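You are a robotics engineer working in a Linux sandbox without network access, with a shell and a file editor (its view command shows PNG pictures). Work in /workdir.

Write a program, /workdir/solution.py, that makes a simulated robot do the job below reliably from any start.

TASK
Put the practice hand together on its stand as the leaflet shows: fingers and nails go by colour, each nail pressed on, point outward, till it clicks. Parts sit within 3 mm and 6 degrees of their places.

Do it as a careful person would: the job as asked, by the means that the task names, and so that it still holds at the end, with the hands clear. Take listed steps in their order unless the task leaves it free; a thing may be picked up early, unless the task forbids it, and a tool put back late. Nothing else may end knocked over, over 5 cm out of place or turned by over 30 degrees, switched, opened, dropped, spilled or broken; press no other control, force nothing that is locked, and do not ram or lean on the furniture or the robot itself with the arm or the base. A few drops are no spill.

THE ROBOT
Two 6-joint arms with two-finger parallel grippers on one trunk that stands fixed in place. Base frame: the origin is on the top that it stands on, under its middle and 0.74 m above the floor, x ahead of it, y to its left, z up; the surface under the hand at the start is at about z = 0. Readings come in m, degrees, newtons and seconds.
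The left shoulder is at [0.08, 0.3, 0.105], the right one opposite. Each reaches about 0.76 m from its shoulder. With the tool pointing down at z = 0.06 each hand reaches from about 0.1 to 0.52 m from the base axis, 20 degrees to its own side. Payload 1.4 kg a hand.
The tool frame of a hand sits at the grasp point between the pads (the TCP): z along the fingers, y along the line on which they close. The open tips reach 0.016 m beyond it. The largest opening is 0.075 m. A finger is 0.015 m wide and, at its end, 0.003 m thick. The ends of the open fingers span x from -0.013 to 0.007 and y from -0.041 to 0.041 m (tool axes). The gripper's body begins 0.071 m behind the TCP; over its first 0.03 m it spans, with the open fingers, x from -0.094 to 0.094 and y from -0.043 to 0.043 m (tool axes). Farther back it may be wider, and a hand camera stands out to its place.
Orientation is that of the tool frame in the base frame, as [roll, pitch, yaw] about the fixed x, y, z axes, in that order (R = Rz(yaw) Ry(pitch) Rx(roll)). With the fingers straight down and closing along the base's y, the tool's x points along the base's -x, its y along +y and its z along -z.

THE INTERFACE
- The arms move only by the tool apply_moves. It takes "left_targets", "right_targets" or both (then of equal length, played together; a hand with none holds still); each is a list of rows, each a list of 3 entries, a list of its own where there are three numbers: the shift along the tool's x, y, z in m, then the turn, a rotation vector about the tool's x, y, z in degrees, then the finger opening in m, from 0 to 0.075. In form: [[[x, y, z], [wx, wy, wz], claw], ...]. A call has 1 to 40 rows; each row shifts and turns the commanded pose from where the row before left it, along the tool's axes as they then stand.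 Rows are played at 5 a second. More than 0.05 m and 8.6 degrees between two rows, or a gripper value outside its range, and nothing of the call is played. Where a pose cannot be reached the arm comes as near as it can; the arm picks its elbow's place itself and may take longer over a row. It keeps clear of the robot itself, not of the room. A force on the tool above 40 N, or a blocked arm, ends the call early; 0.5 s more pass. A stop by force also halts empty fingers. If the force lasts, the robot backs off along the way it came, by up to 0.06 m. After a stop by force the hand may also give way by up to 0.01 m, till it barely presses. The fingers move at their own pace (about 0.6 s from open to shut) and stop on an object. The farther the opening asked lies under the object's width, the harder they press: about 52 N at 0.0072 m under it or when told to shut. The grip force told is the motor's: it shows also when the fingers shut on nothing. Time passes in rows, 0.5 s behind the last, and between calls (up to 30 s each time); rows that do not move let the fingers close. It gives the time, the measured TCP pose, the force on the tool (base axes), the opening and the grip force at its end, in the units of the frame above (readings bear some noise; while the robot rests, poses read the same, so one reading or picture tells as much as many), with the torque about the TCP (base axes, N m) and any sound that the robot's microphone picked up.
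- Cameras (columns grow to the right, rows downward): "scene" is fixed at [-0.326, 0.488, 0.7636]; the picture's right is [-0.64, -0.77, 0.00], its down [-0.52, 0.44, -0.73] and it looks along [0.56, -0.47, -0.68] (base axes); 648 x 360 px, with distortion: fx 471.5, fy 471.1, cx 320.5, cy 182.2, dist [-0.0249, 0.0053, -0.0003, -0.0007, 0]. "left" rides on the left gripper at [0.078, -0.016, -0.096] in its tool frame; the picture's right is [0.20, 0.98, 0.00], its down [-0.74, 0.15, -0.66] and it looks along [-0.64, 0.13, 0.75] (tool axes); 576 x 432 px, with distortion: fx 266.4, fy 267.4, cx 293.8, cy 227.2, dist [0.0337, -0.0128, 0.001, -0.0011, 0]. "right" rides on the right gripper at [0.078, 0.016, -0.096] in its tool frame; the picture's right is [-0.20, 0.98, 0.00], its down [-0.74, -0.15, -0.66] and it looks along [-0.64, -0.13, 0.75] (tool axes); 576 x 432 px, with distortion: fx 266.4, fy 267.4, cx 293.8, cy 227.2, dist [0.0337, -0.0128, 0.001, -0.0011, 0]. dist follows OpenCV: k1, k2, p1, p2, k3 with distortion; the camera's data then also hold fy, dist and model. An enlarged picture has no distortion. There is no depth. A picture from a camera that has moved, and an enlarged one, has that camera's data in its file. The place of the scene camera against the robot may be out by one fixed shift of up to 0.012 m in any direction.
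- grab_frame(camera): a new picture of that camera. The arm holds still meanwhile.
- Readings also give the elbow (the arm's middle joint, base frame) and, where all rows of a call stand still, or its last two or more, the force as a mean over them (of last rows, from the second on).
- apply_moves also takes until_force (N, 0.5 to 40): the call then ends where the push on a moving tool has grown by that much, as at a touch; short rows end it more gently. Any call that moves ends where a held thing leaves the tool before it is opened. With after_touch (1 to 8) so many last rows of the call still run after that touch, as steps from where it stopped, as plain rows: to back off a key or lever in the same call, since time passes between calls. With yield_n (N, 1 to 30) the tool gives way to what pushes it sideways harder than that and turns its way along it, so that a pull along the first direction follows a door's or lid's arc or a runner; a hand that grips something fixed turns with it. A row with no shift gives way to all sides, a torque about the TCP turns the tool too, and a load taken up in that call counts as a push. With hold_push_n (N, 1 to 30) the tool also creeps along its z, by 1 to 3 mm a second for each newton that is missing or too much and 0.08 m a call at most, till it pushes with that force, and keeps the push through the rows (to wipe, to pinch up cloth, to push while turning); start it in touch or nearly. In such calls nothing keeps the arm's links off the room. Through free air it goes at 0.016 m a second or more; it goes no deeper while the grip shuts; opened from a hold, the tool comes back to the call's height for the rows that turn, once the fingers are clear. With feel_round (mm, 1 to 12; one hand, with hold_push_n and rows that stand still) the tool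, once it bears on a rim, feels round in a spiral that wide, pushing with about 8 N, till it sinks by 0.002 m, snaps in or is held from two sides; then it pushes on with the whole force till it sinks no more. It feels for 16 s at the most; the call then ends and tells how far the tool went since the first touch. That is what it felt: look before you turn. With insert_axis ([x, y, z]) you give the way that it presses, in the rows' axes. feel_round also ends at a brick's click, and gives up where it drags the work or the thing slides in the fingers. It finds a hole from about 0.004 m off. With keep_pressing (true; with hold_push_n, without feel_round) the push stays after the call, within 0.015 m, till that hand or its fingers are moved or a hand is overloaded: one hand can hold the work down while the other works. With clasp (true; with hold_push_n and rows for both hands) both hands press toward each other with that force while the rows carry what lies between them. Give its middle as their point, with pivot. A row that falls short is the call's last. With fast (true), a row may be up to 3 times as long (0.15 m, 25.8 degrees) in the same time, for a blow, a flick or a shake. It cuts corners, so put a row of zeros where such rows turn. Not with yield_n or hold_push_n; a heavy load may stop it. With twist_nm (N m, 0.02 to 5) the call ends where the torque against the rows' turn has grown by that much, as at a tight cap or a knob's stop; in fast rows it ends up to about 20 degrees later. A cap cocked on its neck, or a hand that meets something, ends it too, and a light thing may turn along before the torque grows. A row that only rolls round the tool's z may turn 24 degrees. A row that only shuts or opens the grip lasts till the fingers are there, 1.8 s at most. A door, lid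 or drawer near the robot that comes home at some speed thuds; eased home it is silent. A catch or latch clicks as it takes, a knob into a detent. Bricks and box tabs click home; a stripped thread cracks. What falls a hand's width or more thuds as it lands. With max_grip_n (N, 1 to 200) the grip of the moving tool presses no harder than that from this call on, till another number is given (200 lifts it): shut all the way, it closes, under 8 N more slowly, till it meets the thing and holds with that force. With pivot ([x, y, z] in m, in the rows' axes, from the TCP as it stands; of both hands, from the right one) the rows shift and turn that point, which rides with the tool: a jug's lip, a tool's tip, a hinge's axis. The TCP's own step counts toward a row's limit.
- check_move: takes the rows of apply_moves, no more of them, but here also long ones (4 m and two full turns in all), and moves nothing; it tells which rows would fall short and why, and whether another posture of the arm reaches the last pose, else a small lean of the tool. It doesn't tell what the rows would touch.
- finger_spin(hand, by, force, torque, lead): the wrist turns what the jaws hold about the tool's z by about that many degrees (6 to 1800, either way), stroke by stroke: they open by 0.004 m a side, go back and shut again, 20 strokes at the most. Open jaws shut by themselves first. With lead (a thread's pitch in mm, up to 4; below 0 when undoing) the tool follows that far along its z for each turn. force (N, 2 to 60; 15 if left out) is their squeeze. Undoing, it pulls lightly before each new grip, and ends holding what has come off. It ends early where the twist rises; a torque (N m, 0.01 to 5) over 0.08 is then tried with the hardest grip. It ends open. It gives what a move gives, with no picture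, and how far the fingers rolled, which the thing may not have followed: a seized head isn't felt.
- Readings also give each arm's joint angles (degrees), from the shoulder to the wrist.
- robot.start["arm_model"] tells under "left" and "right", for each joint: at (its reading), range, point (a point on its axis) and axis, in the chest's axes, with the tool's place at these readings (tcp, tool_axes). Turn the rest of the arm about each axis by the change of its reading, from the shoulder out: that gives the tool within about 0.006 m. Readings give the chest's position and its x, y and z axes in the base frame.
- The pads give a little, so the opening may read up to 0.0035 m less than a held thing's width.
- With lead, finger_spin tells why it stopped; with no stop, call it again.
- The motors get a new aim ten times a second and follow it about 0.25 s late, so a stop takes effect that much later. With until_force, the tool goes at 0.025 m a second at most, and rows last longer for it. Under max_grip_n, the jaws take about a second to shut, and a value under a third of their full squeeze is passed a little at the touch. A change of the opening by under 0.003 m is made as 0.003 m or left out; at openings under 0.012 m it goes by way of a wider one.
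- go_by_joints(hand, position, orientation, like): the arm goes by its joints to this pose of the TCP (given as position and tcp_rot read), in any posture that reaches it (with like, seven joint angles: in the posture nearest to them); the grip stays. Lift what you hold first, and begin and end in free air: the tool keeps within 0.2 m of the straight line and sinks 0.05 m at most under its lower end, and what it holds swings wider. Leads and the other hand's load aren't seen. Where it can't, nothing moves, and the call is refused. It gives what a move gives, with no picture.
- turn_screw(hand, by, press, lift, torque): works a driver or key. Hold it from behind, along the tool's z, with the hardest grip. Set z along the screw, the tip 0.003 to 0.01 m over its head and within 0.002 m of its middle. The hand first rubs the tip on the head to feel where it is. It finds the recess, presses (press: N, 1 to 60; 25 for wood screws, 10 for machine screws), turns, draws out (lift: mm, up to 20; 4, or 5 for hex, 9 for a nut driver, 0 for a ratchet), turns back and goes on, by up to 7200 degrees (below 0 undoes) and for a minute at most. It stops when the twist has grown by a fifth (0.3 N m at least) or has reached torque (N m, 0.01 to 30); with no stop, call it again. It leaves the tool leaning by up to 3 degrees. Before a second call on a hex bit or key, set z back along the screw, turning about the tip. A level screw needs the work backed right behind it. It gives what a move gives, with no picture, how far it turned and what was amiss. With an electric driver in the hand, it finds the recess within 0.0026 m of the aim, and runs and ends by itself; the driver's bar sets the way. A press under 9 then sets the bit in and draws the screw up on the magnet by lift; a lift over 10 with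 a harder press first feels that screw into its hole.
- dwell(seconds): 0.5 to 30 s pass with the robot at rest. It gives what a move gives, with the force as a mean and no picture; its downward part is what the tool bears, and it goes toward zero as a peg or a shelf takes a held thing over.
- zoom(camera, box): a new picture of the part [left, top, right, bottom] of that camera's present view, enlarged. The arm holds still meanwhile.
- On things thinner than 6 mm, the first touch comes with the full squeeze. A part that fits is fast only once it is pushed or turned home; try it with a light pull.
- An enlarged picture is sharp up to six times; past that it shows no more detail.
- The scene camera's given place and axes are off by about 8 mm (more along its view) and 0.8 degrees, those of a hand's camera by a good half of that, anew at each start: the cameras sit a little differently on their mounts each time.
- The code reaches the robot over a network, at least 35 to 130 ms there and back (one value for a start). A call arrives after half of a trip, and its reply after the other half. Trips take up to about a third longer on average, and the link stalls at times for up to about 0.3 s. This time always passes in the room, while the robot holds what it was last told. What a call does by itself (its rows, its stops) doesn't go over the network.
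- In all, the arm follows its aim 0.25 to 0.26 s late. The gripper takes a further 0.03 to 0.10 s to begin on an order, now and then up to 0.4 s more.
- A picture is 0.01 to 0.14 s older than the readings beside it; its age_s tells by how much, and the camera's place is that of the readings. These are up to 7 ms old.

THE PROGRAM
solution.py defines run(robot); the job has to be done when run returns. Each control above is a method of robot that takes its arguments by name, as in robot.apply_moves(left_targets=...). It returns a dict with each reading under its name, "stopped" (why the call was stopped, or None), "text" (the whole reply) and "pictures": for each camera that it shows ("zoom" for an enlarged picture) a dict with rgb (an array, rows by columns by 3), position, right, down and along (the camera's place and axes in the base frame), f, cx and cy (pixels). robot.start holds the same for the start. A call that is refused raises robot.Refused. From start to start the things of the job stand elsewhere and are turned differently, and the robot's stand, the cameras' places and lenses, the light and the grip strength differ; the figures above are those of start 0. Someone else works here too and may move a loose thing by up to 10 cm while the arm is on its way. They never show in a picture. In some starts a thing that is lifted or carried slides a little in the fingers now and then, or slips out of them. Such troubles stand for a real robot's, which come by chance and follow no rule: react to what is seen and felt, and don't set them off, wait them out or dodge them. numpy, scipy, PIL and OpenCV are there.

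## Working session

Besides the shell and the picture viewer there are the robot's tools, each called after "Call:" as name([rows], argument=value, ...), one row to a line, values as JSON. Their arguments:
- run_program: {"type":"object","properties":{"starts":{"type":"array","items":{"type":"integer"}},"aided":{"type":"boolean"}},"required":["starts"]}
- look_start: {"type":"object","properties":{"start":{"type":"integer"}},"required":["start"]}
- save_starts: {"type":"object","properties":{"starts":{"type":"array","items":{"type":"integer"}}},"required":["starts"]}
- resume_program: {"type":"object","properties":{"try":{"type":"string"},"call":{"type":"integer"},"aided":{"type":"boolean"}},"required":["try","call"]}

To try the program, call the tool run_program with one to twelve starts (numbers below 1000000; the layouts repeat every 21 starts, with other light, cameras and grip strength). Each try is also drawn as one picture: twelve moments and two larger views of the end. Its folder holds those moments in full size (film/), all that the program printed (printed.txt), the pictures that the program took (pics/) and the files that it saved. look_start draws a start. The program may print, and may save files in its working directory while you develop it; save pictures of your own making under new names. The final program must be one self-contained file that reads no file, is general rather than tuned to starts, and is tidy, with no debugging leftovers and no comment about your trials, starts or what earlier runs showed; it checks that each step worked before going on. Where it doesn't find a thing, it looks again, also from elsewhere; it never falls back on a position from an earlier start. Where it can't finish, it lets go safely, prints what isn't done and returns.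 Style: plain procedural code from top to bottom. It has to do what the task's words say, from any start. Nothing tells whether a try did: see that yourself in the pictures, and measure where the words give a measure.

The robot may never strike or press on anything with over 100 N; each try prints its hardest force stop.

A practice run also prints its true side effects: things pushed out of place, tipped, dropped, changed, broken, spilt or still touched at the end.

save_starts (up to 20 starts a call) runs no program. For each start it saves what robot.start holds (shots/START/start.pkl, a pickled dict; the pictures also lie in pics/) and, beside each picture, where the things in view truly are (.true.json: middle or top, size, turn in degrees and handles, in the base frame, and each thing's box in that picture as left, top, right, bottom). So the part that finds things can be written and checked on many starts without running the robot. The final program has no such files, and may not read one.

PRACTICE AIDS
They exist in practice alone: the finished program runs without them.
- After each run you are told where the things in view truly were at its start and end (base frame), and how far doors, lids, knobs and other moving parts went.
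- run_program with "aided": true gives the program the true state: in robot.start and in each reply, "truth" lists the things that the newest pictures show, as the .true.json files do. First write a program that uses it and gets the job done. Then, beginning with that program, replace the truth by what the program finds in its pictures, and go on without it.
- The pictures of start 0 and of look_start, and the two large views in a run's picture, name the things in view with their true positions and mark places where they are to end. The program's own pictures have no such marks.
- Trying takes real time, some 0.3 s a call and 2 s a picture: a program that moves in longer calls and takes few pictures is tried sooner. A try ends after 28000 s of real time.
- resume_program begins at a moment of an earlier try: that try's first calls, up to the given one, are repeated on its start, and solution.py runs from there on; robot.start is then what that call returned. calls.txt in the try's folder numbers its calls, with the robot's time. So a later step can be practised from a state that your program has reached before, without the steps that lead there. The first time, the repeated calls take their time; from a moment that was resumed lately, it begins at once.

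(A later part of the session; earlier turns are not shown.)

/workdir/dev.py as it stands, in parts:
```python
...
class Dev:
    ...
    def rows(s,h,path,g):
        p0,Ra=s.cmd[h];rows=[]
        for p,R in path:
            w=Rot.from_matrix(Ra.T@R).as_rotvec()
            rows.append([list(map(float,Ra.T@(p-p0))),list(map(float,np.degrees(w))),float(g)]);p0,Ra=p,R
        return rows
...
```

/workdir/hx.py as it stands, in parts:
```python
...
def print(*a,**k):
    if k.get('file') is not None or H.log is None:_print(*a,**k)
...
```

View /workdir/v/a.png

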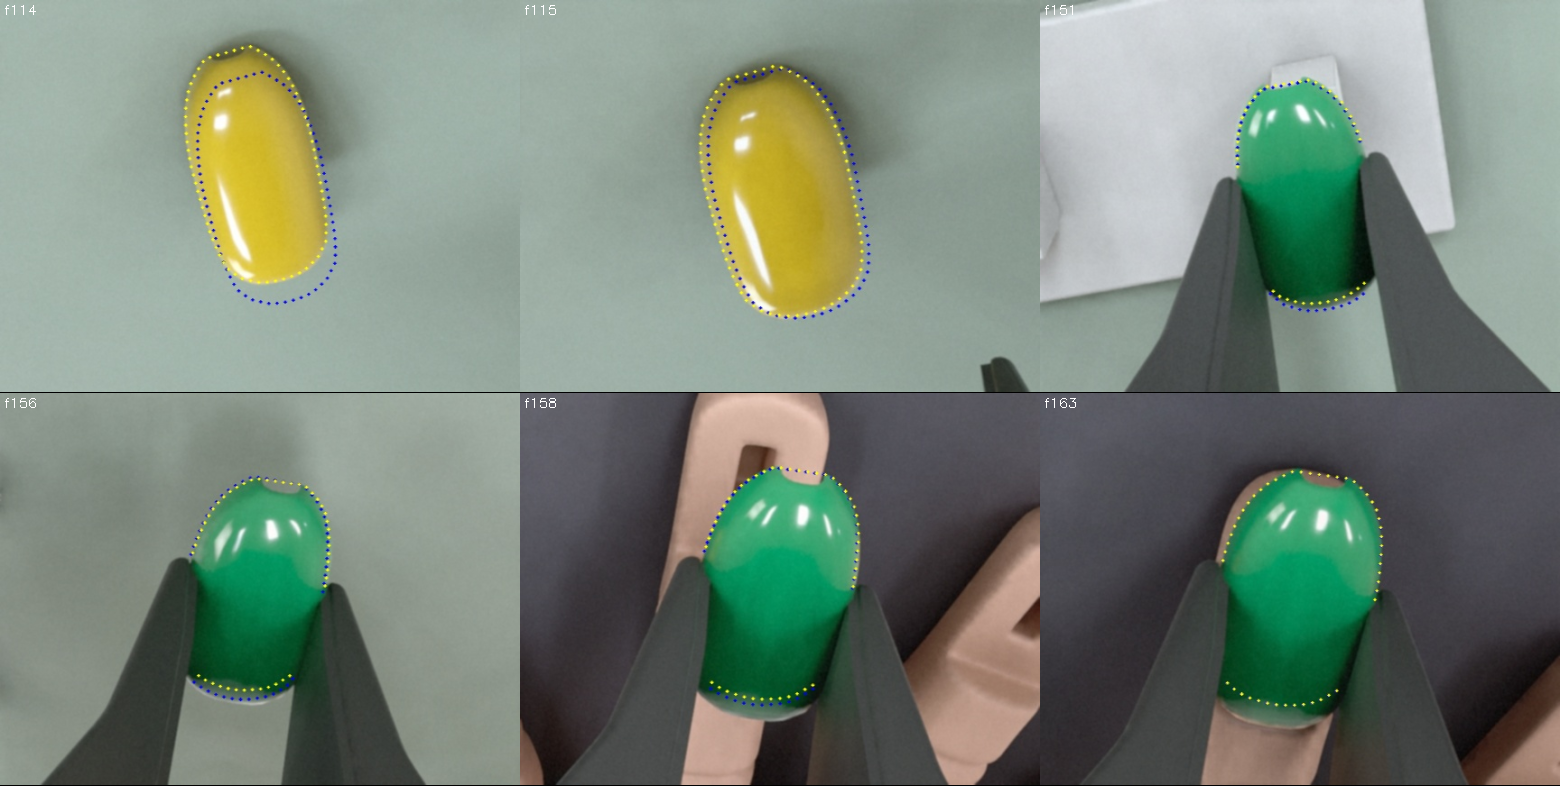

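```bash
cd /workdir && cat > q35.py <<'EOF'
import sys,glob,re
import numpy as np
from collections import Counter
def vec(s):return np.array([float(x) for x in s.split()])
C=Counter();rows=[]
for d in sum([sorted(glob.glob('runs/%s_start*'%r)) for r in sys.argv[1:]],[]):
    cur=None
    for l in open(d+'/log.txt',errors='ignore').read().split('\n'):
        m=re.match(r'\[(\d+)\] +(.*)',l)
        if not m:continue
        t,s=int(m[1]),m[2];v=re.findall(r'\[([^\]]*)\]',s)
        if s.startswith('advance'):
            if 'nail' not in s:cur=None
            elif not(cur and 'shut' in cur and 'del' in cur and int(s.split()[-1])>=0 and vec(v[1])[2]>25 and 'b' not in cur and 0):cur=dict(t0=s.split()[-1],name=s.split()[1][:3])
        elif cur is None:continue
        elif s.startswith('pick'):cur['pick']=vec(v[0])
        elif s.startswith('shut') and 'pick' in cur:cur['shut']=s.split()[-1];C[(cur['t0'],cur['shut'])]+=1
        elif s.startswith('deliver') and 'shut' in cur:cur['del']=vec(v[0]);cur['fits']=[]
        elif s.startswith('fit') and 'del' in cur and 'nail' in s and v:cur['fits'].append(s.split()[1])
        elif s.startswith('before') and 'del' in cur and 'b' not in cur:
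            cur['b']=1;p,g=cur['pick'],cur['del'];e=vec(v[0]);tr=vec(v[1])
            rows.append((p[3],(p[5]%360)-180,'%s %4d %s lean %3.0f t0 %s/%s dpitch %5.1f droll %5.1f dy %4.1f dz %4.1f est %4.1f %4.1f true tilt %s along %4.1f z %4.1f f%s'%(d[5:8]+d[-4:],t,cur['name'],p[4],cur['t0'],cur['shut'],(g[5]-p[5]+180)%360-180,g[4]-p[4],g[1]-p[1],g[2]-p[2],e[3],e[4],s.split()[-1],tr[1]-e[1],tr[2]-.8-e[2],cur['fits'][-1] if cur['fits'] else '')))
print(sorted(C.items()))
for r in sorted(rows):print('%3.0f %3.0f'%r[:2],r[2])
EOF
python3 q35.py 057 060
```

```text
[(('0', '0'), 7), (('0', '1'), 4), (('0', '2'), 2), (('0', '3'), 1), (('1', '2'), 1), (('12', '12'), 1), (('15', '15'), 1), (('17', '17'), 1), (('170', '108'), 1), (('170', '112'), 1), (('170', '115'), 2), (('170', '166'), 2), (('170', '170'), 2), (('170', '171'), 1), (('170', '172'), 1), (('170', '175'), 1), (('170', '176'), 2), (('170', '179'), 1), (('170', '89'), 1), (('170', '91'), 3), (('170', '94'), 1), (('170', '96'), 1), (('19', '19'), 1), (('2', '13'), 1), (('2', '3'), 1), (('2', '6'), 1), (('24', '170'), 1), (('24', '24'), 82), (('24', '25'), 9), (('24', '93'), 1), (('29', '29'), 1), (('30', '30'), 1), (('42', '42'), 1)]
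-90 -180 0571030 1113 gre lean   0 t0 170/94 dpitch 159.9 droll   1.2 dy  1.5 dz 32.7 est -0.2  0.1 true tilt 1 along  0.1 z  0.9 f174
-90 -18 0571031 1160 gre lean   0 t0 0/0 dpitch  -1.1 droll  -0.3 dy  0.2 dz  1.1 est -0.2  0.6 true tilt 3 along  1.1 z  0.6 f191
-90 -18 0571033  924 red lean   0 t0 0/0 dpitch  -0.3 droll   1.9 dy -0.5 dz  0.4 est  0.1 -0.0 true tilt 2 along  0.0 z  0.8 f176
-90  -9 0571030  566 red lean   0 t0 24/24 dpitch  -0.7 droll   0.0 dy  0.7 dz -1.1 est  0.6  0.3 true tilt 0 along -0.7 z -0.1 f106
-90  -9 0571031 1012 yel lean   0 t0 0/1 dpitch  -0.3 droll  -0.1 dy  0.3 dz -1.1 est  0.6  0.3 true tilt 2 along -1.4 z  0.7 f174
-90  -9 0571033 2211 yel lean   0 t0 24/24 dpitch  -0.4 droll  -0.8 dy -0.6 dz -0.2 est  0.7  1.0 true tilt 3 along -1.5 z  0.3 f387
-90  -9 0571033 2315 gre lean   8 t0 24/24 dpitch  -0.9 droll   0.8 dy -0.1 dz -0.1 est  0.2  0.6 true tilt 1 along -0.4 z  0.4 f399
-90  -9 0571034  645 red lean   0 t0 24/24 dpitch  -0.2 droll   1.9 dy  0.9 dz -1.7 est -0.6  0.8 true tilt 2 along  0.1 z -0.3 f129
-90  -9 0571035 1053 yel lean   8 t0 24/24 dpitch  -0.5 droll   3.1 dy  0.2 dz -0.1 est  0.1  0.4 true tilt 3 along  0.0 z  0.5 f192
-90  -9 0571035 1185 gre lean   8 t0 24/24 dpitch  -5.4 droll   0.5 dy  1.3 dz  0.3 est -0.7  0.9 true tilt 2 along  0.4 z  0.2 f209
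-90  -9 0571036 1134 yel lean   0 t0 30/30 dpitch  -2.2 droll   1.9 dy  0.4 dz -0.5 est  0.6 -0.0 true tilt 1 along -0.8 z -0.1 f185
-90  -9 0571036 1232 gre lean   8 t0 24/24 dpitch  -0.4 droll  -0.3 dy  0.1 dz -0.4 est  0.4  1.0 true tilt 0 along -0.7 z  1.3 f197
-90  -9 0571038  629 red lean   0 t0 24/24 dpitch   0.8 droll   1.1 dy -1.9 dz  0.3 est  0.7  0.3 true tilt 1 along -0.6 z  0.2 f115
-90  -9 0571038  756 yel lean   0 t0 24/25 dpitch  -0.3 droll  -3.4 dy  0.0 dz -0.5 est  1.4 -0.3 true tilt 2 along -1.0 z  0.2 f132
-90  -9 0571038 1005 gre lean   0 t0 24/24 dpitch  -1.8 droll  -1.8 dy  0.2 dz  0.0 est  1.0  0.7 true tilt 2 along -0.2 z  0.9 f170
-90  -9 0571038 1150 blu lean   0 t0 24/24 dpitch   7.6 droll  -0.5 dy -2.4 dz -0.8 est -0.2  1.1 true tilt 2 along -1.4 z  1.2 f188
-90  -9 0571038 1249 pur lean   0 t0 24/24 dpitch   0.7 droll  -0.4 dy -0.5 dz -0.3 est  0.5  0.6 true tilt 1 along -1.3 z  0.4 f200
-90  -9 0571040  715 yel lean   0 t0 24/24 dpitch  -1.9 droll  -1.0 dy  0.1 dz -0.4 est  0.3  0.8 true tilt 3 along -1.7 z  0.5 f136
-90  -9 0571040  821 gre lean   0 t0 24/24 dpitch  -1.8 droll   1.1 dy -0.1 dz -0.3 est -0.2  0.8 true tilt 2 along  0.0 z  1.8 f148
-90  -9 0571040  982 blu lean   0 t0 24/24 dpitch  -2.8 droll   1.5 dy  0.2 dz  0.1 est  0.5  0.1 true tilt 1 along -0.2 z -0.5 f171
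-90  -9 0571040 1090 pur lean   0 t0 24/24 dpitch  -3.1 droll   1.7 dy  2.1 dz -0.4 est  1.0  0.1 true tilt 4 along  0.6 z  1.1 f186
-90  -9 0571041 1227 pur lean   0 t0 0/0 dpitch  -0.1 droll   0.6 dy  0.1 dz -0.3 est  0.2 -0.9 true tilt 1 along -0.7 z  0.4 f208
-90  -9 0571042  892 yel lean   0 t0 24/24 dpitch  -0.5 droll  -0.6 dy  0.1 dz -0.5 est  0.3 -0.2 true tilt 1 along -1.5 z -0.1 f165
-90  -9 0571042 1118 gre lean   0 t0 24/24 dpitch  -4.3 droll  -2.6 dy  0.7 dz  0.5 est  0.7 -0.4 true tilt 1 along -1.7 z  0.0 f192
-90  -9 0571042 1304 blu lean   0 t0 24/25 dpitch  -2.8 droll  -0.3 dy  0.9 dz  0.4 est  1.1 -0.2 true tilt 1 along -1.8 z -0.3 f221
-90  -9 0571042 1458 pur lean  -8 t0 24/24 dpitch  -0.4 droll  -2.7 dy -0.4 dz -0.6 est  1.0  0.6 true tilt 1 along -1.3 z  0.2 f241
-90  -9 0571043  961 yel lean   0 t0 24/24 dpitch  -0.5 droll   3.6 dy  2.3 dz -0.4 est  0.2  0.4 true tilt 1 along -1.4 z -0.7 f173
-90  -9 0571043 1305 gre lean   8 t0 24/24 dpitch  -1.0 droll  -1.3 dy -0.7 dz  1.2 est -0.4  0.6 true tilt 1 along -0.5 z  0.1 f217
-90  -9 0571049  560 red lean   0 t0 29/29 dpitch  -1.2 droll  -0.7 dy  1.4 dz -1.0 est  0.4 -0.1 true tilt 3 along -0.9 z  0.4 f106
-90  -9 0571049  692 yel lean   0 t0 24/24 dpitch  -0.4 droll  -1.5 dy -1.3 dz  2.2 est  0.5 -1.0 true tilt 2 along -1.8 z -0.3 f123
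-90  -9 0601057 1349 gre lean   8 t0 24/24 dpitch  -0.3 droll  -5.7 dy  0.6 dz -0.8 est  0.7 -1.3 true tilt 3 along  0.3 z  1.7 f205
-90  -9 0601069 1068 pur lean   0 t0 24/24 dpitch   0.0 droll  -1.6 dy  0.5 dz -0.6 est  1.0  1.5 true tilt 2 along -0.4 z  0.7 f184
-90   0 0571038  897 yel lean   0 t0 24/25 dpitch  -2.6 droll  -6.7 dy  0.7 dz  0.2 est  1.1  0.1 true tilt 3 along -0.4 z  0.8 f152
-90   0 0571042 1201 gre lean   0 t0 24/24 dpitch  -1.7 droll   2.5 dy -0.2 dz  0.1 est  1.0 -0.7 true tilt 10 along -0.9 z  0.6 f206
-90   0 0601069  898 gre lean   0 t0 24/24 dpitch  -5.1 droll   3.4 dy  0.8 dz  0.9 est  1.1 -0.4 true tilt 6 along -0.4 z  2.0 f158
-90   9 0601069  989 blu lean   8 t0 24/24 dpitch  -2.1 droll  -3.7 dy  0.3 dz  2.7 est  1.3 -1.2 true tilt 3 along  0.0 z  0.6 f173
 90 -36 0571030 1378 pur lean   0 t0 24/24 dpitch  -1.2 droll   2.1 dy -0.3 dz  0.3 est -0.5 -0.1 true tilt 0 along -0.9 z  0.2 f211
 90 -36 0571030 1479 pur lean  -8 t0 24/24 dpitch  -0.9 droll   2.2 dy -0.5 dz -1.7 est -0.0  0.3 true tilt 1 along  0.4 z -0.5 f226
 90 -36 0571030 1603 pur lean  -8 t0 24/24 dpitch   0.8 droll  -0.8 dy  0.7 dz -0.3 est -0.2  0.3 true tilt 0 along  0.3 z -0.4 f242
 90 -36 0571030 1677 pur lean   0 t0 24/24 dpitch   0.0 droll   1.9 dy -0.1 dz  0.1 est -0.4 -1.0 true tilt 1 along  1.0 z  0.5 f255
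 90 -36 0571031 1600 pur lean   0 t0 24/24 dpitch  -0.2 droll  -0.0 dy  0.2 dz -1.0 est -0.4 -0.6 true tilt 1 along  0.5 z  0.7 f252
 90 -36 0571035 2531 pur lean   0 t0 24/25 dpitch   0.1 droll   4.8 dy -1.0 dz -1.4 est  0.5 -0.4 true tilt 0 along  1.5 z -0.4 f437
 90 -36 0571043 1490 pur lean  -8 t0 24/24 dpitch  -0.1 droll  -0.1 dy  0.3 dz  0.5 est  0.1  0.4 true tilt 0 along  0.7 z -0.3 f241
 90 -27 0571030 1207 blu lean  -8 t0 24/24 dpitch  -0.1 droll   0.8 dy  0.2 dz -1.0 est -0.5 -0.6 true tilt 1 along  0.2 z -0.1 f186
 90 -27 0571036  985 yel lean  -0 t0 24/24 dpitch  -0.1 droll  -0.7 dy -0.2 dz -0.9 est  0.3  0.4 true tilt 1 along -1.5 z  0.9 f165
 90 -27 0571036 1356 blu lean  -8 t0 24/24 dpitch  -0.1 droll   0.2 dy  0.2 dz  0.1 est -0.4  0.3 true tilt 1 along  0.2 z  2.0 f216
 90 -27 0601057 1195 yel lean  -0 t0 24/25 dpitch   0.0 droll  -6.9 dy -0.5 dz -0.9 est -0.3  0.1 true tilt 1 along  0.4 z  0.1 f182
 90 -27 0601057 1443 blu lean  -8 t0 24/24 dpitch   0.0 droll  -0.5 dy -0.1 dz -0.1 est -0.3  0.0 true tilt 0 along -2.2 z  1.9 f219
 90 -27 0601057 1676 pur lean  -8 t0 0/1 dpitch  -3.0 droll   0.9 dy -0.1 dz  0.2 est -0.6  0.3 true tilt 0 along -1.6 z  0.8 f250
 90 -18 0571033 3802 pur lean -16 t0 24/24 dpitch  -0.5 droll  -0.5 dy  1.1 dz -0.5 est -0.5  0.1 true tilt 1 along -0.7 z  1.0 f636
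 90 -18 0571041  806 red lean   0 t0 24/24 dpitch   0.3 droll   4.9 dy  1.1 dz -0.7 est -0.3 -0.1 true tilt 0 along -0.3 z  0.4 f146
 90 -18 0571042  678 red lean   0 t0 24/24 dpitch  -0.1 droll  -2.4 dy  0.2 dz -0.2 est  0.1 -0.7 true tilt 1 along -0.6 z -0.5 f135
 90  -9 0571031  877 red lean   0 t0 24/24 dpitch  -3.2 droll  -1.4 dy -0.7 dz  0.4 est  0.0  0.0 true tilt 0 along -0.7 z -0.5 f154
 90  -9 0571049  479 red lean   8 t0 24/24 dpitch   0.7 droll  -3.4 dy -2.6 dz  3.7 est  0.9 -0.3 true tilt 2 along -3.6 z  1.9 f95
 90  -9 0571049  975 blu lean   0 t0 24/24 dpitch   1.1 droll  -0.2 dy  0.1 dz -1.2 est -0.1  0.4 true tilt 0 along  0.9 z -0.3 f160
 90   0 0571030  949 yel lean  -8 t0 0/0 dpitch   0.2 droll  -5.3 dy  0.2 dz -0.7 est  0.6  0.3 true tilt 1 along -0.6 z  1.0 f154
 90   0 0571031 1471 blu lean  -8 t0 0/1 dpitch  -0.3 droll  -1.6 dy  0.1 dz -0.1 est -0.4  0.5 true tilt 0 along -0.8 z  0.8 f235
 90   0 0571033 2447 blu lean  -8 t0 24/24 dpitch   0.1 droll  -0.3 dy  0.0 dz -0.9 est -0.6  1.2 true tilt 1 along -0.1 z  0.6 f416
 90   0 0571034  782 yel lean   0 t0 24/24 dpitch  -1.3 droll   1.6 dy -0.3 dz -0.8 est -0.6  0.1 true tilt 1 along  0.9 z  0.0 f146
 90   0 0571034  901 gre lean   0 t0 24/24 dpitch  -2.9 droll   2.8 dy -1.7 dz  0.5 est -0.4 -0.2 true tilt 1 along -0.3 z  0.2 f163
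 90   0 0571034 1051 blu lean   0 t0 24/24 dpitch  -0.2 droll   1.0 dy  0.4 dz -0.5 est -0.4 -0.1 true tilt 1 along -1.2 z  0.5 f183
 90   0 0571034 1173 pur lean   0 t0 24/25 dpitch  -2.7 droll   3.7 dy -0.3 dz -0.2 est -0.3  0.5 true tilt 1 along  1.0 z -0.5 f203
 90   0 0571035  990 yel lean  -8 t0 24/24 dpitch  -1.0 droll   1.6 dy  0.1 dz -0.3 est -0.7  0.3 true tilt 2 along -0.2 z  0.5 f179
 90   0 0571036  898 red lean   0 t0 24/24 dpitch  -3.3 droll   2.5 dy -0.2 dz -0.9 est  0.3  0.7 true tilt 1 along -1.1 z  0.4 f153
 90   0 0571040  618 red lean   0 t0 24/24 dpitch  -0.4 droll   4.4 dy -0.3 dz -0.2 est  0.0 -0.7 true tilt 1 along -0.3 z  0.0 f122
 90   0 0571041  938 yel lean   0 t0 24/24 dpitch  -2.3 droll   0.1 dy  0.4 dz  0.0 est  0.1 -0.8 true tilt 1 along  0.0 z  1.3 f163
 90   0 0571041 1044 gre lean   0 t0 24/24 dpitch  -2.3 droll   2.8 dy -0.4 dz -0.1 est -0.7 -0.4 true tilt 3 along -1.1 z  1.5 f180
 90   0 0571041 1162 blu lean   0 t0 0/2 dpitch   0.5 droll   0.7 dy -0.4 dz -0.8 est -0.7 -1.1 true tilt 1 along -1.2 z  1.0 f198
 90   0 0571043  850 red lean   0 t0 24/24 dpitch   0.5 droll   3.3 dy  1.0 dz -0.1 est  0.3 -0.0 true tilt 1 along  0.9 z -0.1 f156
 90   0 0571043 1395 blu lean  -8 t0 24/24 dpitch  -1.0 droll   1.5 dy -0.5 dz -0.5 est  0.3 -1.7 true tilt 1 along -1.0 z  0.0 f229
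 90   0 0571049  876 gre lean   0 t0 24/24 dpitch  -0.2 droll   1.4 dy  0.6 dz  0.0 est  0.4 -0.1 true tilt 1 along  0.0 z -0.6 f148
 90   0 0571049 1071 pur lean   0 t0 24/24 dpitch  -3.9 droll   2.5 dy -0.2 dz -0.1 est  0.3  0.2 true tilt 1 along -0.5 z -0.1 f172
 90   0 0601057 1121 red lean   0 t0 24/24 dpitch  -0.5 droll   1.9 dy  0.1 dz  0.1 est -0.2 -0.1 true tilt 1 along  0.4 z  0.0 f172
 90   0 0601057 1538 blu lean  -8 t0 24/24 dpitch   0.4 droll  -0.4 dy  0.1 dz -0.6 est  0.1  0.1 true tilt 1 along -1.8 z  0.9 f230
 90   0 0601069  522 red lean   0 t0 24/24 dpitch   0.7 droll  -1.0 dy  0.4 dz -0.1 est -0.1 -0.8 true tilt 0 along  1.1 z  0.1 f107
 90   0 0601069  723 yel lean   0 t0 24/24 dpitch   1.9 droll  -0.5 dy  1.2 dz  0.3 est  0.6 -1.7 true tilt 2 along  1.2 z  0.0 f133
 90   9 0571035  856 red lean   0 t0 0/0 dpitch   2.3 droll   0.2 dy  0.9 dz -0.4 est -0.2  0.4 true tilt 3 along -2.5 z  0.8 f159
 90   9 0571035 2389 blu lean  -8 t0 24/24 dpitch   1.0 droll   0.6 dy  0.1 dz  0.7 est -0.2 -2.4 true tilt 2 along -0.9 z -0.3 f417
 90 171 0571036 1938 blu lean  -8 t0 170/89 dpitch 152.6 droll   8.0 dy -4.6 dz 34.0 est  0.0  0.3 true tilt 1 along -0.8 z  0.2 f297
```

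```bash
cd /workdir; ls; wc -l src/*.py; cat src/80_planning.py
```

```text
__pycache__
ba1.py
ba2.py
ba3.py
ba4.py
ba5.py
ba6.py
ba7.py
ba8.py
build.py
cal1.py
cal2.py
col1.py
core.py
dev.py
e.py
e1.py
e2.py
ed.py
ex.py
f1.py
f2.py
g1.py
g2.py
hl1.py
hx.py
k1.py
k2.py
k3.py
k4.py
k5.py
k6.py
kin.py
lab.py
lf1.py
lf2.py
lf3.py
lf4.py
lg.sh
ls2.py
ls_truth.py
m_fing.py
m_nail.py
m_nail2.py
m_palm.py
m_palm2.py
m_stand.py
mock.py
mont.py
n1.py
n2.py
n3.py
n4.py
n5.py
n6.py
n7.py
o1.py
o10.py
o11.py
o12.py
o2.py
o3.py
o4.py
o5.py
o6.py
o7.py
o8.py
o9.py
off.py
p1.py
p2.py
p3.py
p4.py
p5.py
p6.py
p7.py
p8.py
p9.py
pics
pr1.py
pre.sh
q1.py
q10.py
q11.py
q12.py
q13.py
q14.py
q15.py
q16.py
q17.py
q18.py
q19.py
q2.py
q20.py
q21.py
q22.py
q23.py
q24.py
q25.py
q26.py
q27.py
q28.py
q29.py
q3.py
q30.py
q31.py
q32.py
q33.py
q34.py
q35.py
q4.py
q5.py
q6.py
q7.py
q8.py
q9.py
r2.py
r_fing.py
refine.py
release.py
release_1.py
release_2.py
release_3.py
rp1.py
runs
shots
sl.sh
sol_chain.py
sol_dev.py
sol_far.py
sol_keep.py
sol_nails.py
sol_palm.py
sol_roll.py
solution.py
src
src_033
src_037
src_040
src_041
src_042
src_049
src_052
src_057
src_059
src_old1
src_old2
src_old3
st.sh
start0
sv1.py
t1.py
t10.py
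t11.py
t2.py
t3.py
t4.py
t5.py
t6.py
t7.py
t8.py
t9.py
v
   137 src/10_geometry.py
   222 src/20_shapes.py
   115 src/30_arm.py
   125 src/40_filter.py
   278 src/50_seeing.py
   220 src/60_moving.py
   199 src/70_room.py
   131 src/74_spotting.py
   355 src/75_finding.py
   145 src/80_planning.py
   332 src/85_handling.py
   206 src/86_helping.py
    55 src/90_job.py
   192 src/95_run.py
  2712 total


# ---------------------------------------------------------------- choosing grasps
# Few grasps reach both where a part lies and its seat. Where none does, the part is put down on a
# free spot and taken anew, by either hand. Costs count in such steps.

STANDOFF = 0.06
PAD = np.array([1.1, 0, 9.5]) * MM
# By kind: the part's width, its weight and the jaws' squeeze in N; how far it is lifted, how high it
# hovers before it is seated, how far it may then be rolled, the point of it that goes in first,
# and how closely its seat holds it.
HANDLING = {
    "palm": Record(width=0.046, weight=1.4, squeeze=30, rise=0.03, hover=0.0235, roll=6 * DEG, key=(0, 0, 0),
                   fit=certainty(0.6, 0.6, 0.15, 0.15, 0.15, 1)),
    "finger": Record(width=0.017, weight=0.1, squeeze=30, rise=0.03, hover=0.025, roll=16 * DEG, key=(0, 0, 0),
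                     fit=certainty(0.7, 0.7, 0.15, 0.3, 0.5, np.inf)),
    "nail": Record(width=0.015, weight=0.0, squeeze=50, rise=0.024, hover=0.0093, roll=2.5 * DEG,
                   key=(0, TAB_MIDDLE * MM, -TAB_DEPTH * MM), fit=certainty(0.5, 0.7, 2, 3, 3, 4))}


def opening_for(width):
    return 1.28 * width + 7 * MM


def jaw_poses(turns, tilts, leans, width):
    """Tool poses round a thing of some width at the origin, with the jaws' lowest corner level with it.

    A tilt is about the closing line and lifts the camera; a lean is across it and lifts one jaw.
    """
    depth = 6 * MM * (np.cos(tilts) + np.abs(np.sin(tilts)))
    height = np.abs(np.sin(leans)) * width / 2
    return shift(z=height) @ spin(Z, turns) @ spin(X, leans) @ shift(z=depth) @ DOWN @ spin(Y, tilts) @ shift(*-PAD)


def grasps_of(body):
    """Tool poses in a part's frame that take it across its width, and what each costs for its lean."""
    if body.kind == "palm":
        places, most_tilt, most_lean = (-45, -54, -62), 36, 0
    elif body.kind == "finger":
        places, most_tilt, most_lean = (0.55 * SLOT_PLACES[body.colour] + 3,), 36, 32
    else:
        places, most_tilt, most_lean = (-2.5,), 54, 24
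    places, turns, tilts, leans = combinations(places, (-90, 90), np.arange(-most_tilt, most_tilt + 1, 9),
                                               np.arange(-most_lean, most_lean + 1, 8))
    floors = np.minimum(0.8 - 0.2 * np.abs(leans), -0.4) - np.abs(tilts) / 60 if body.kind == "nail" else 2.5
    tools = shift(0, places * MM, floors * MM) @ jaw_poses(turns * DEG, tilts * DEG, leans * DEG, HANDLING[body.kind].width)
    gripper = carry(tools, np.vstack([jaw_points(HANDLING[body.kind].width + 5 * MM), GRIPPER_POINTS]))
    fits = (gap_to_solids(body.shape.solids, gripper) > 0).all(-1) | (body.kind != "palm")
    costs = (0.4 * np.abs(leans / 8) ** 3 if body.kind == "nail" else (leans / 20) ** 2) + np.abs(places - places[0]) / 60
    return Record(tools=tools[fits], costs=costs[fits])


def strain(room, arm, body, tools, reserve=0.0, shut=False):
    """What it costs an arm to work on a part at tool poses: endless where it is out of reach or blocked.

    It costs more near poses at which the arm has had a setback.
    """
    flat, handling = tools.reshape(-1, 4, 4), HANDLING[body.kind]
    q = readings_for(arm, np.stack([flat, raised(flat, handling.rise)]))
    spare = joint_room(q).min(0) + reserve
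    gaps, opening = np.full((2, len(flat)), -1.0), arm.gape if arm.load is body else opening_for(handling.width)
    for index in np.array_split(np.flatnonzero(spare > 0), len(flat) // 4000 + 1):
        gaps[:, index] = clearance(room, arm, q[0, index], 0.0 if shut else opening) + reserve / DEG * MM
    costs = np.exp(-np.abs(spare) / (3 * DEG)) + 0.5 * np.exp(-np.abs(gaps[0]) / (1.5 * MM)) + (gaps[1] < 0)
    costs += 0.3 * ((np.arcsin(flat[:, Z, X]) - 8 * DEG) / (40 * DEG)) ** 4
    for failure in arm.failures:
        costs += np.exp(-(length(flat[:, :3, 3] - failure[:3, 3]) / 0.03) ** 2 - ((flat - failure)[:, :3, :3] ** 2).sum((1, 2)) / 0.2)
    return np.where(gaps[0] > 0, costs, np.inf).reshape(tools.shape[:-2])


def seat_of(body):
    return place_of(body.parent) @ body.seat


def seats_for(body):
    """The seat on the parent, also rolled a little either way, and what each roll costs."""
    handling, shares = HANDLING[body.kind], np.linspace(-1, 1, 5)
    key = shift(*handling.key)
    return body.seat @ key @ spin(Y, shares * handling.roll) @ inverse(key), 1.2 * shares ** 2


def seat_costs(room, arm, body, grasps, reserve=0.0):
    """What it costs an arm to seat a part that it holds by any of some grasps (seats x grasps).

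    The camera should see the palm's or the finger's seat. How a nail lies in the jaws shows only from low down,
    and best from behind it.
    """
    seats, costs = seats_for(body)
    tools = (place_of(body.parent) @ seats)[:, None] @ grasps
    tilts, leans = np.arcsin(grasps[:, Z, X]), np.arcsin(grasps[:, Z, Y])
    in_front = grasps[:, Y, X] > 0
    if body.kind == "nail":
        blind = 0.6 * (np.maximum(tilts / DEG + np.where(in_front, 9, -4), 0) / 9) ** 2
        awkward = (tilts / (32 * DEG)) ** 2 + (leans / (18 * DEG)) ** 4
    else:
        blind = 0.4 * (in_front != (body.kind == "palm"))
        awkward = 0.3 * (((tilts - 5 * DEG) / (28 * DEG)) ** 2 + (leans / (20 * DEG)) ** 4)
    return costs[:, None] + blind + awkward + strain(room, arm, body, tools, reserve)


def family_of(job, body):
    """A body and all that sits on it."""
    return [body] + [each for part in job.things if part.parent is body and part.seated for each in family_of(job, part)]


def free_spots(job, room, body, count):
    """Poses in which a part could lie on bare table, well away from all else."""
    crowded = cv2.dilate((room.heights > 0).astype(np.uint8), disc(0.016 / FINE)[1])
    crowded |= cv2.distanceTransform(job.table.astype(np.uint8), cv2.DIST_L2, 5) * FINE < 0.05
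    crowded |= cv2.distanceTransform((room.heights < 0.04).astype(np.uint8), cv2.DIST_L2, 5) * FINE < 0.07
    places = map_points(FINE)[crowded == 0]
    places = places[np.min([length(places - arm.foot) for arm in job.arms], 0) < 0.55]
    places = places[job.random.integers(len(places), size=6 * count)]
    spots = shift(*places.T) @ spin(Z, job.random.uniform(-np.pi, np.pi, len(places))) @ rests_of(body)[0]
    return spots[crowded[cells_of(carry(spots, body.shape.points), FINE)].max(-1) == 0][:count]


def plan_for(job, body):
    """What it costs to finish a part from each grasp of each arm, and from each of some free spots."""
    grasps, family = grasps_of(body), family_of(job, body)
    room, seat_room = survey_room(job, family), survey_room(job, family + [body.parent] * (body.kind == "nail"))
    spots = free_spots(job, room, body, 60000 // len(grasps.tools))[:600]
    held = np.array([seat_costs(seat_room, arm, body, grasps.tools).min(0) for arm in job.arms])
    at_spots = np.stack([strain(room, arm, body, spots[:, None] @ grasps.tools) for arm in job.arms], 1)
    for _ in range(3):
        lying = np.sort((at_spots + grasps.costs + held).reshape(len(spots), -1), 1)[:, :2].mean(1) + 1
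        held = np.minimum(held, (at_spots + lying[:, None, None]).min(0))
    return Record(room=room, seat_room=seat_room, grasps=grasps.tools, spots=spots, held=held + grasps.costs, lying=lying)


def ways_down(plan, body):
    """Poses in which a held part could be put down, as it usually lies or else rolled, and what each then costs."""
    rolls = np.arange(-174, 181, 6) if body.kind != "palm" else np.zeros(0)
    rests = np.vstack([rests_of(body)[:1], rolled(body, rolls)])
    poses = (plan.spots @ inverse(rests[0]))[:, None] @ rests
    costs = np.minimum(plan.lying, 50 * length(plan.spots[:, :3, 3]))[:, None] + np.r_[0, 1.5 + np.abs(rolls) / 5]
    return poses.reshape(-1, 4, 4), costs.ravel()


def cheapest(job, costs, grasps):
    """The arm and the grasp with the least cost."""
    which, grasp = np.unravel_index(costs.argmin(), costs.shape)
    if not np.isfinite(costs[which, grasp]):
        raise Setback("neither arm can reach")
    return job.arms[which], grasps[grasp]
```

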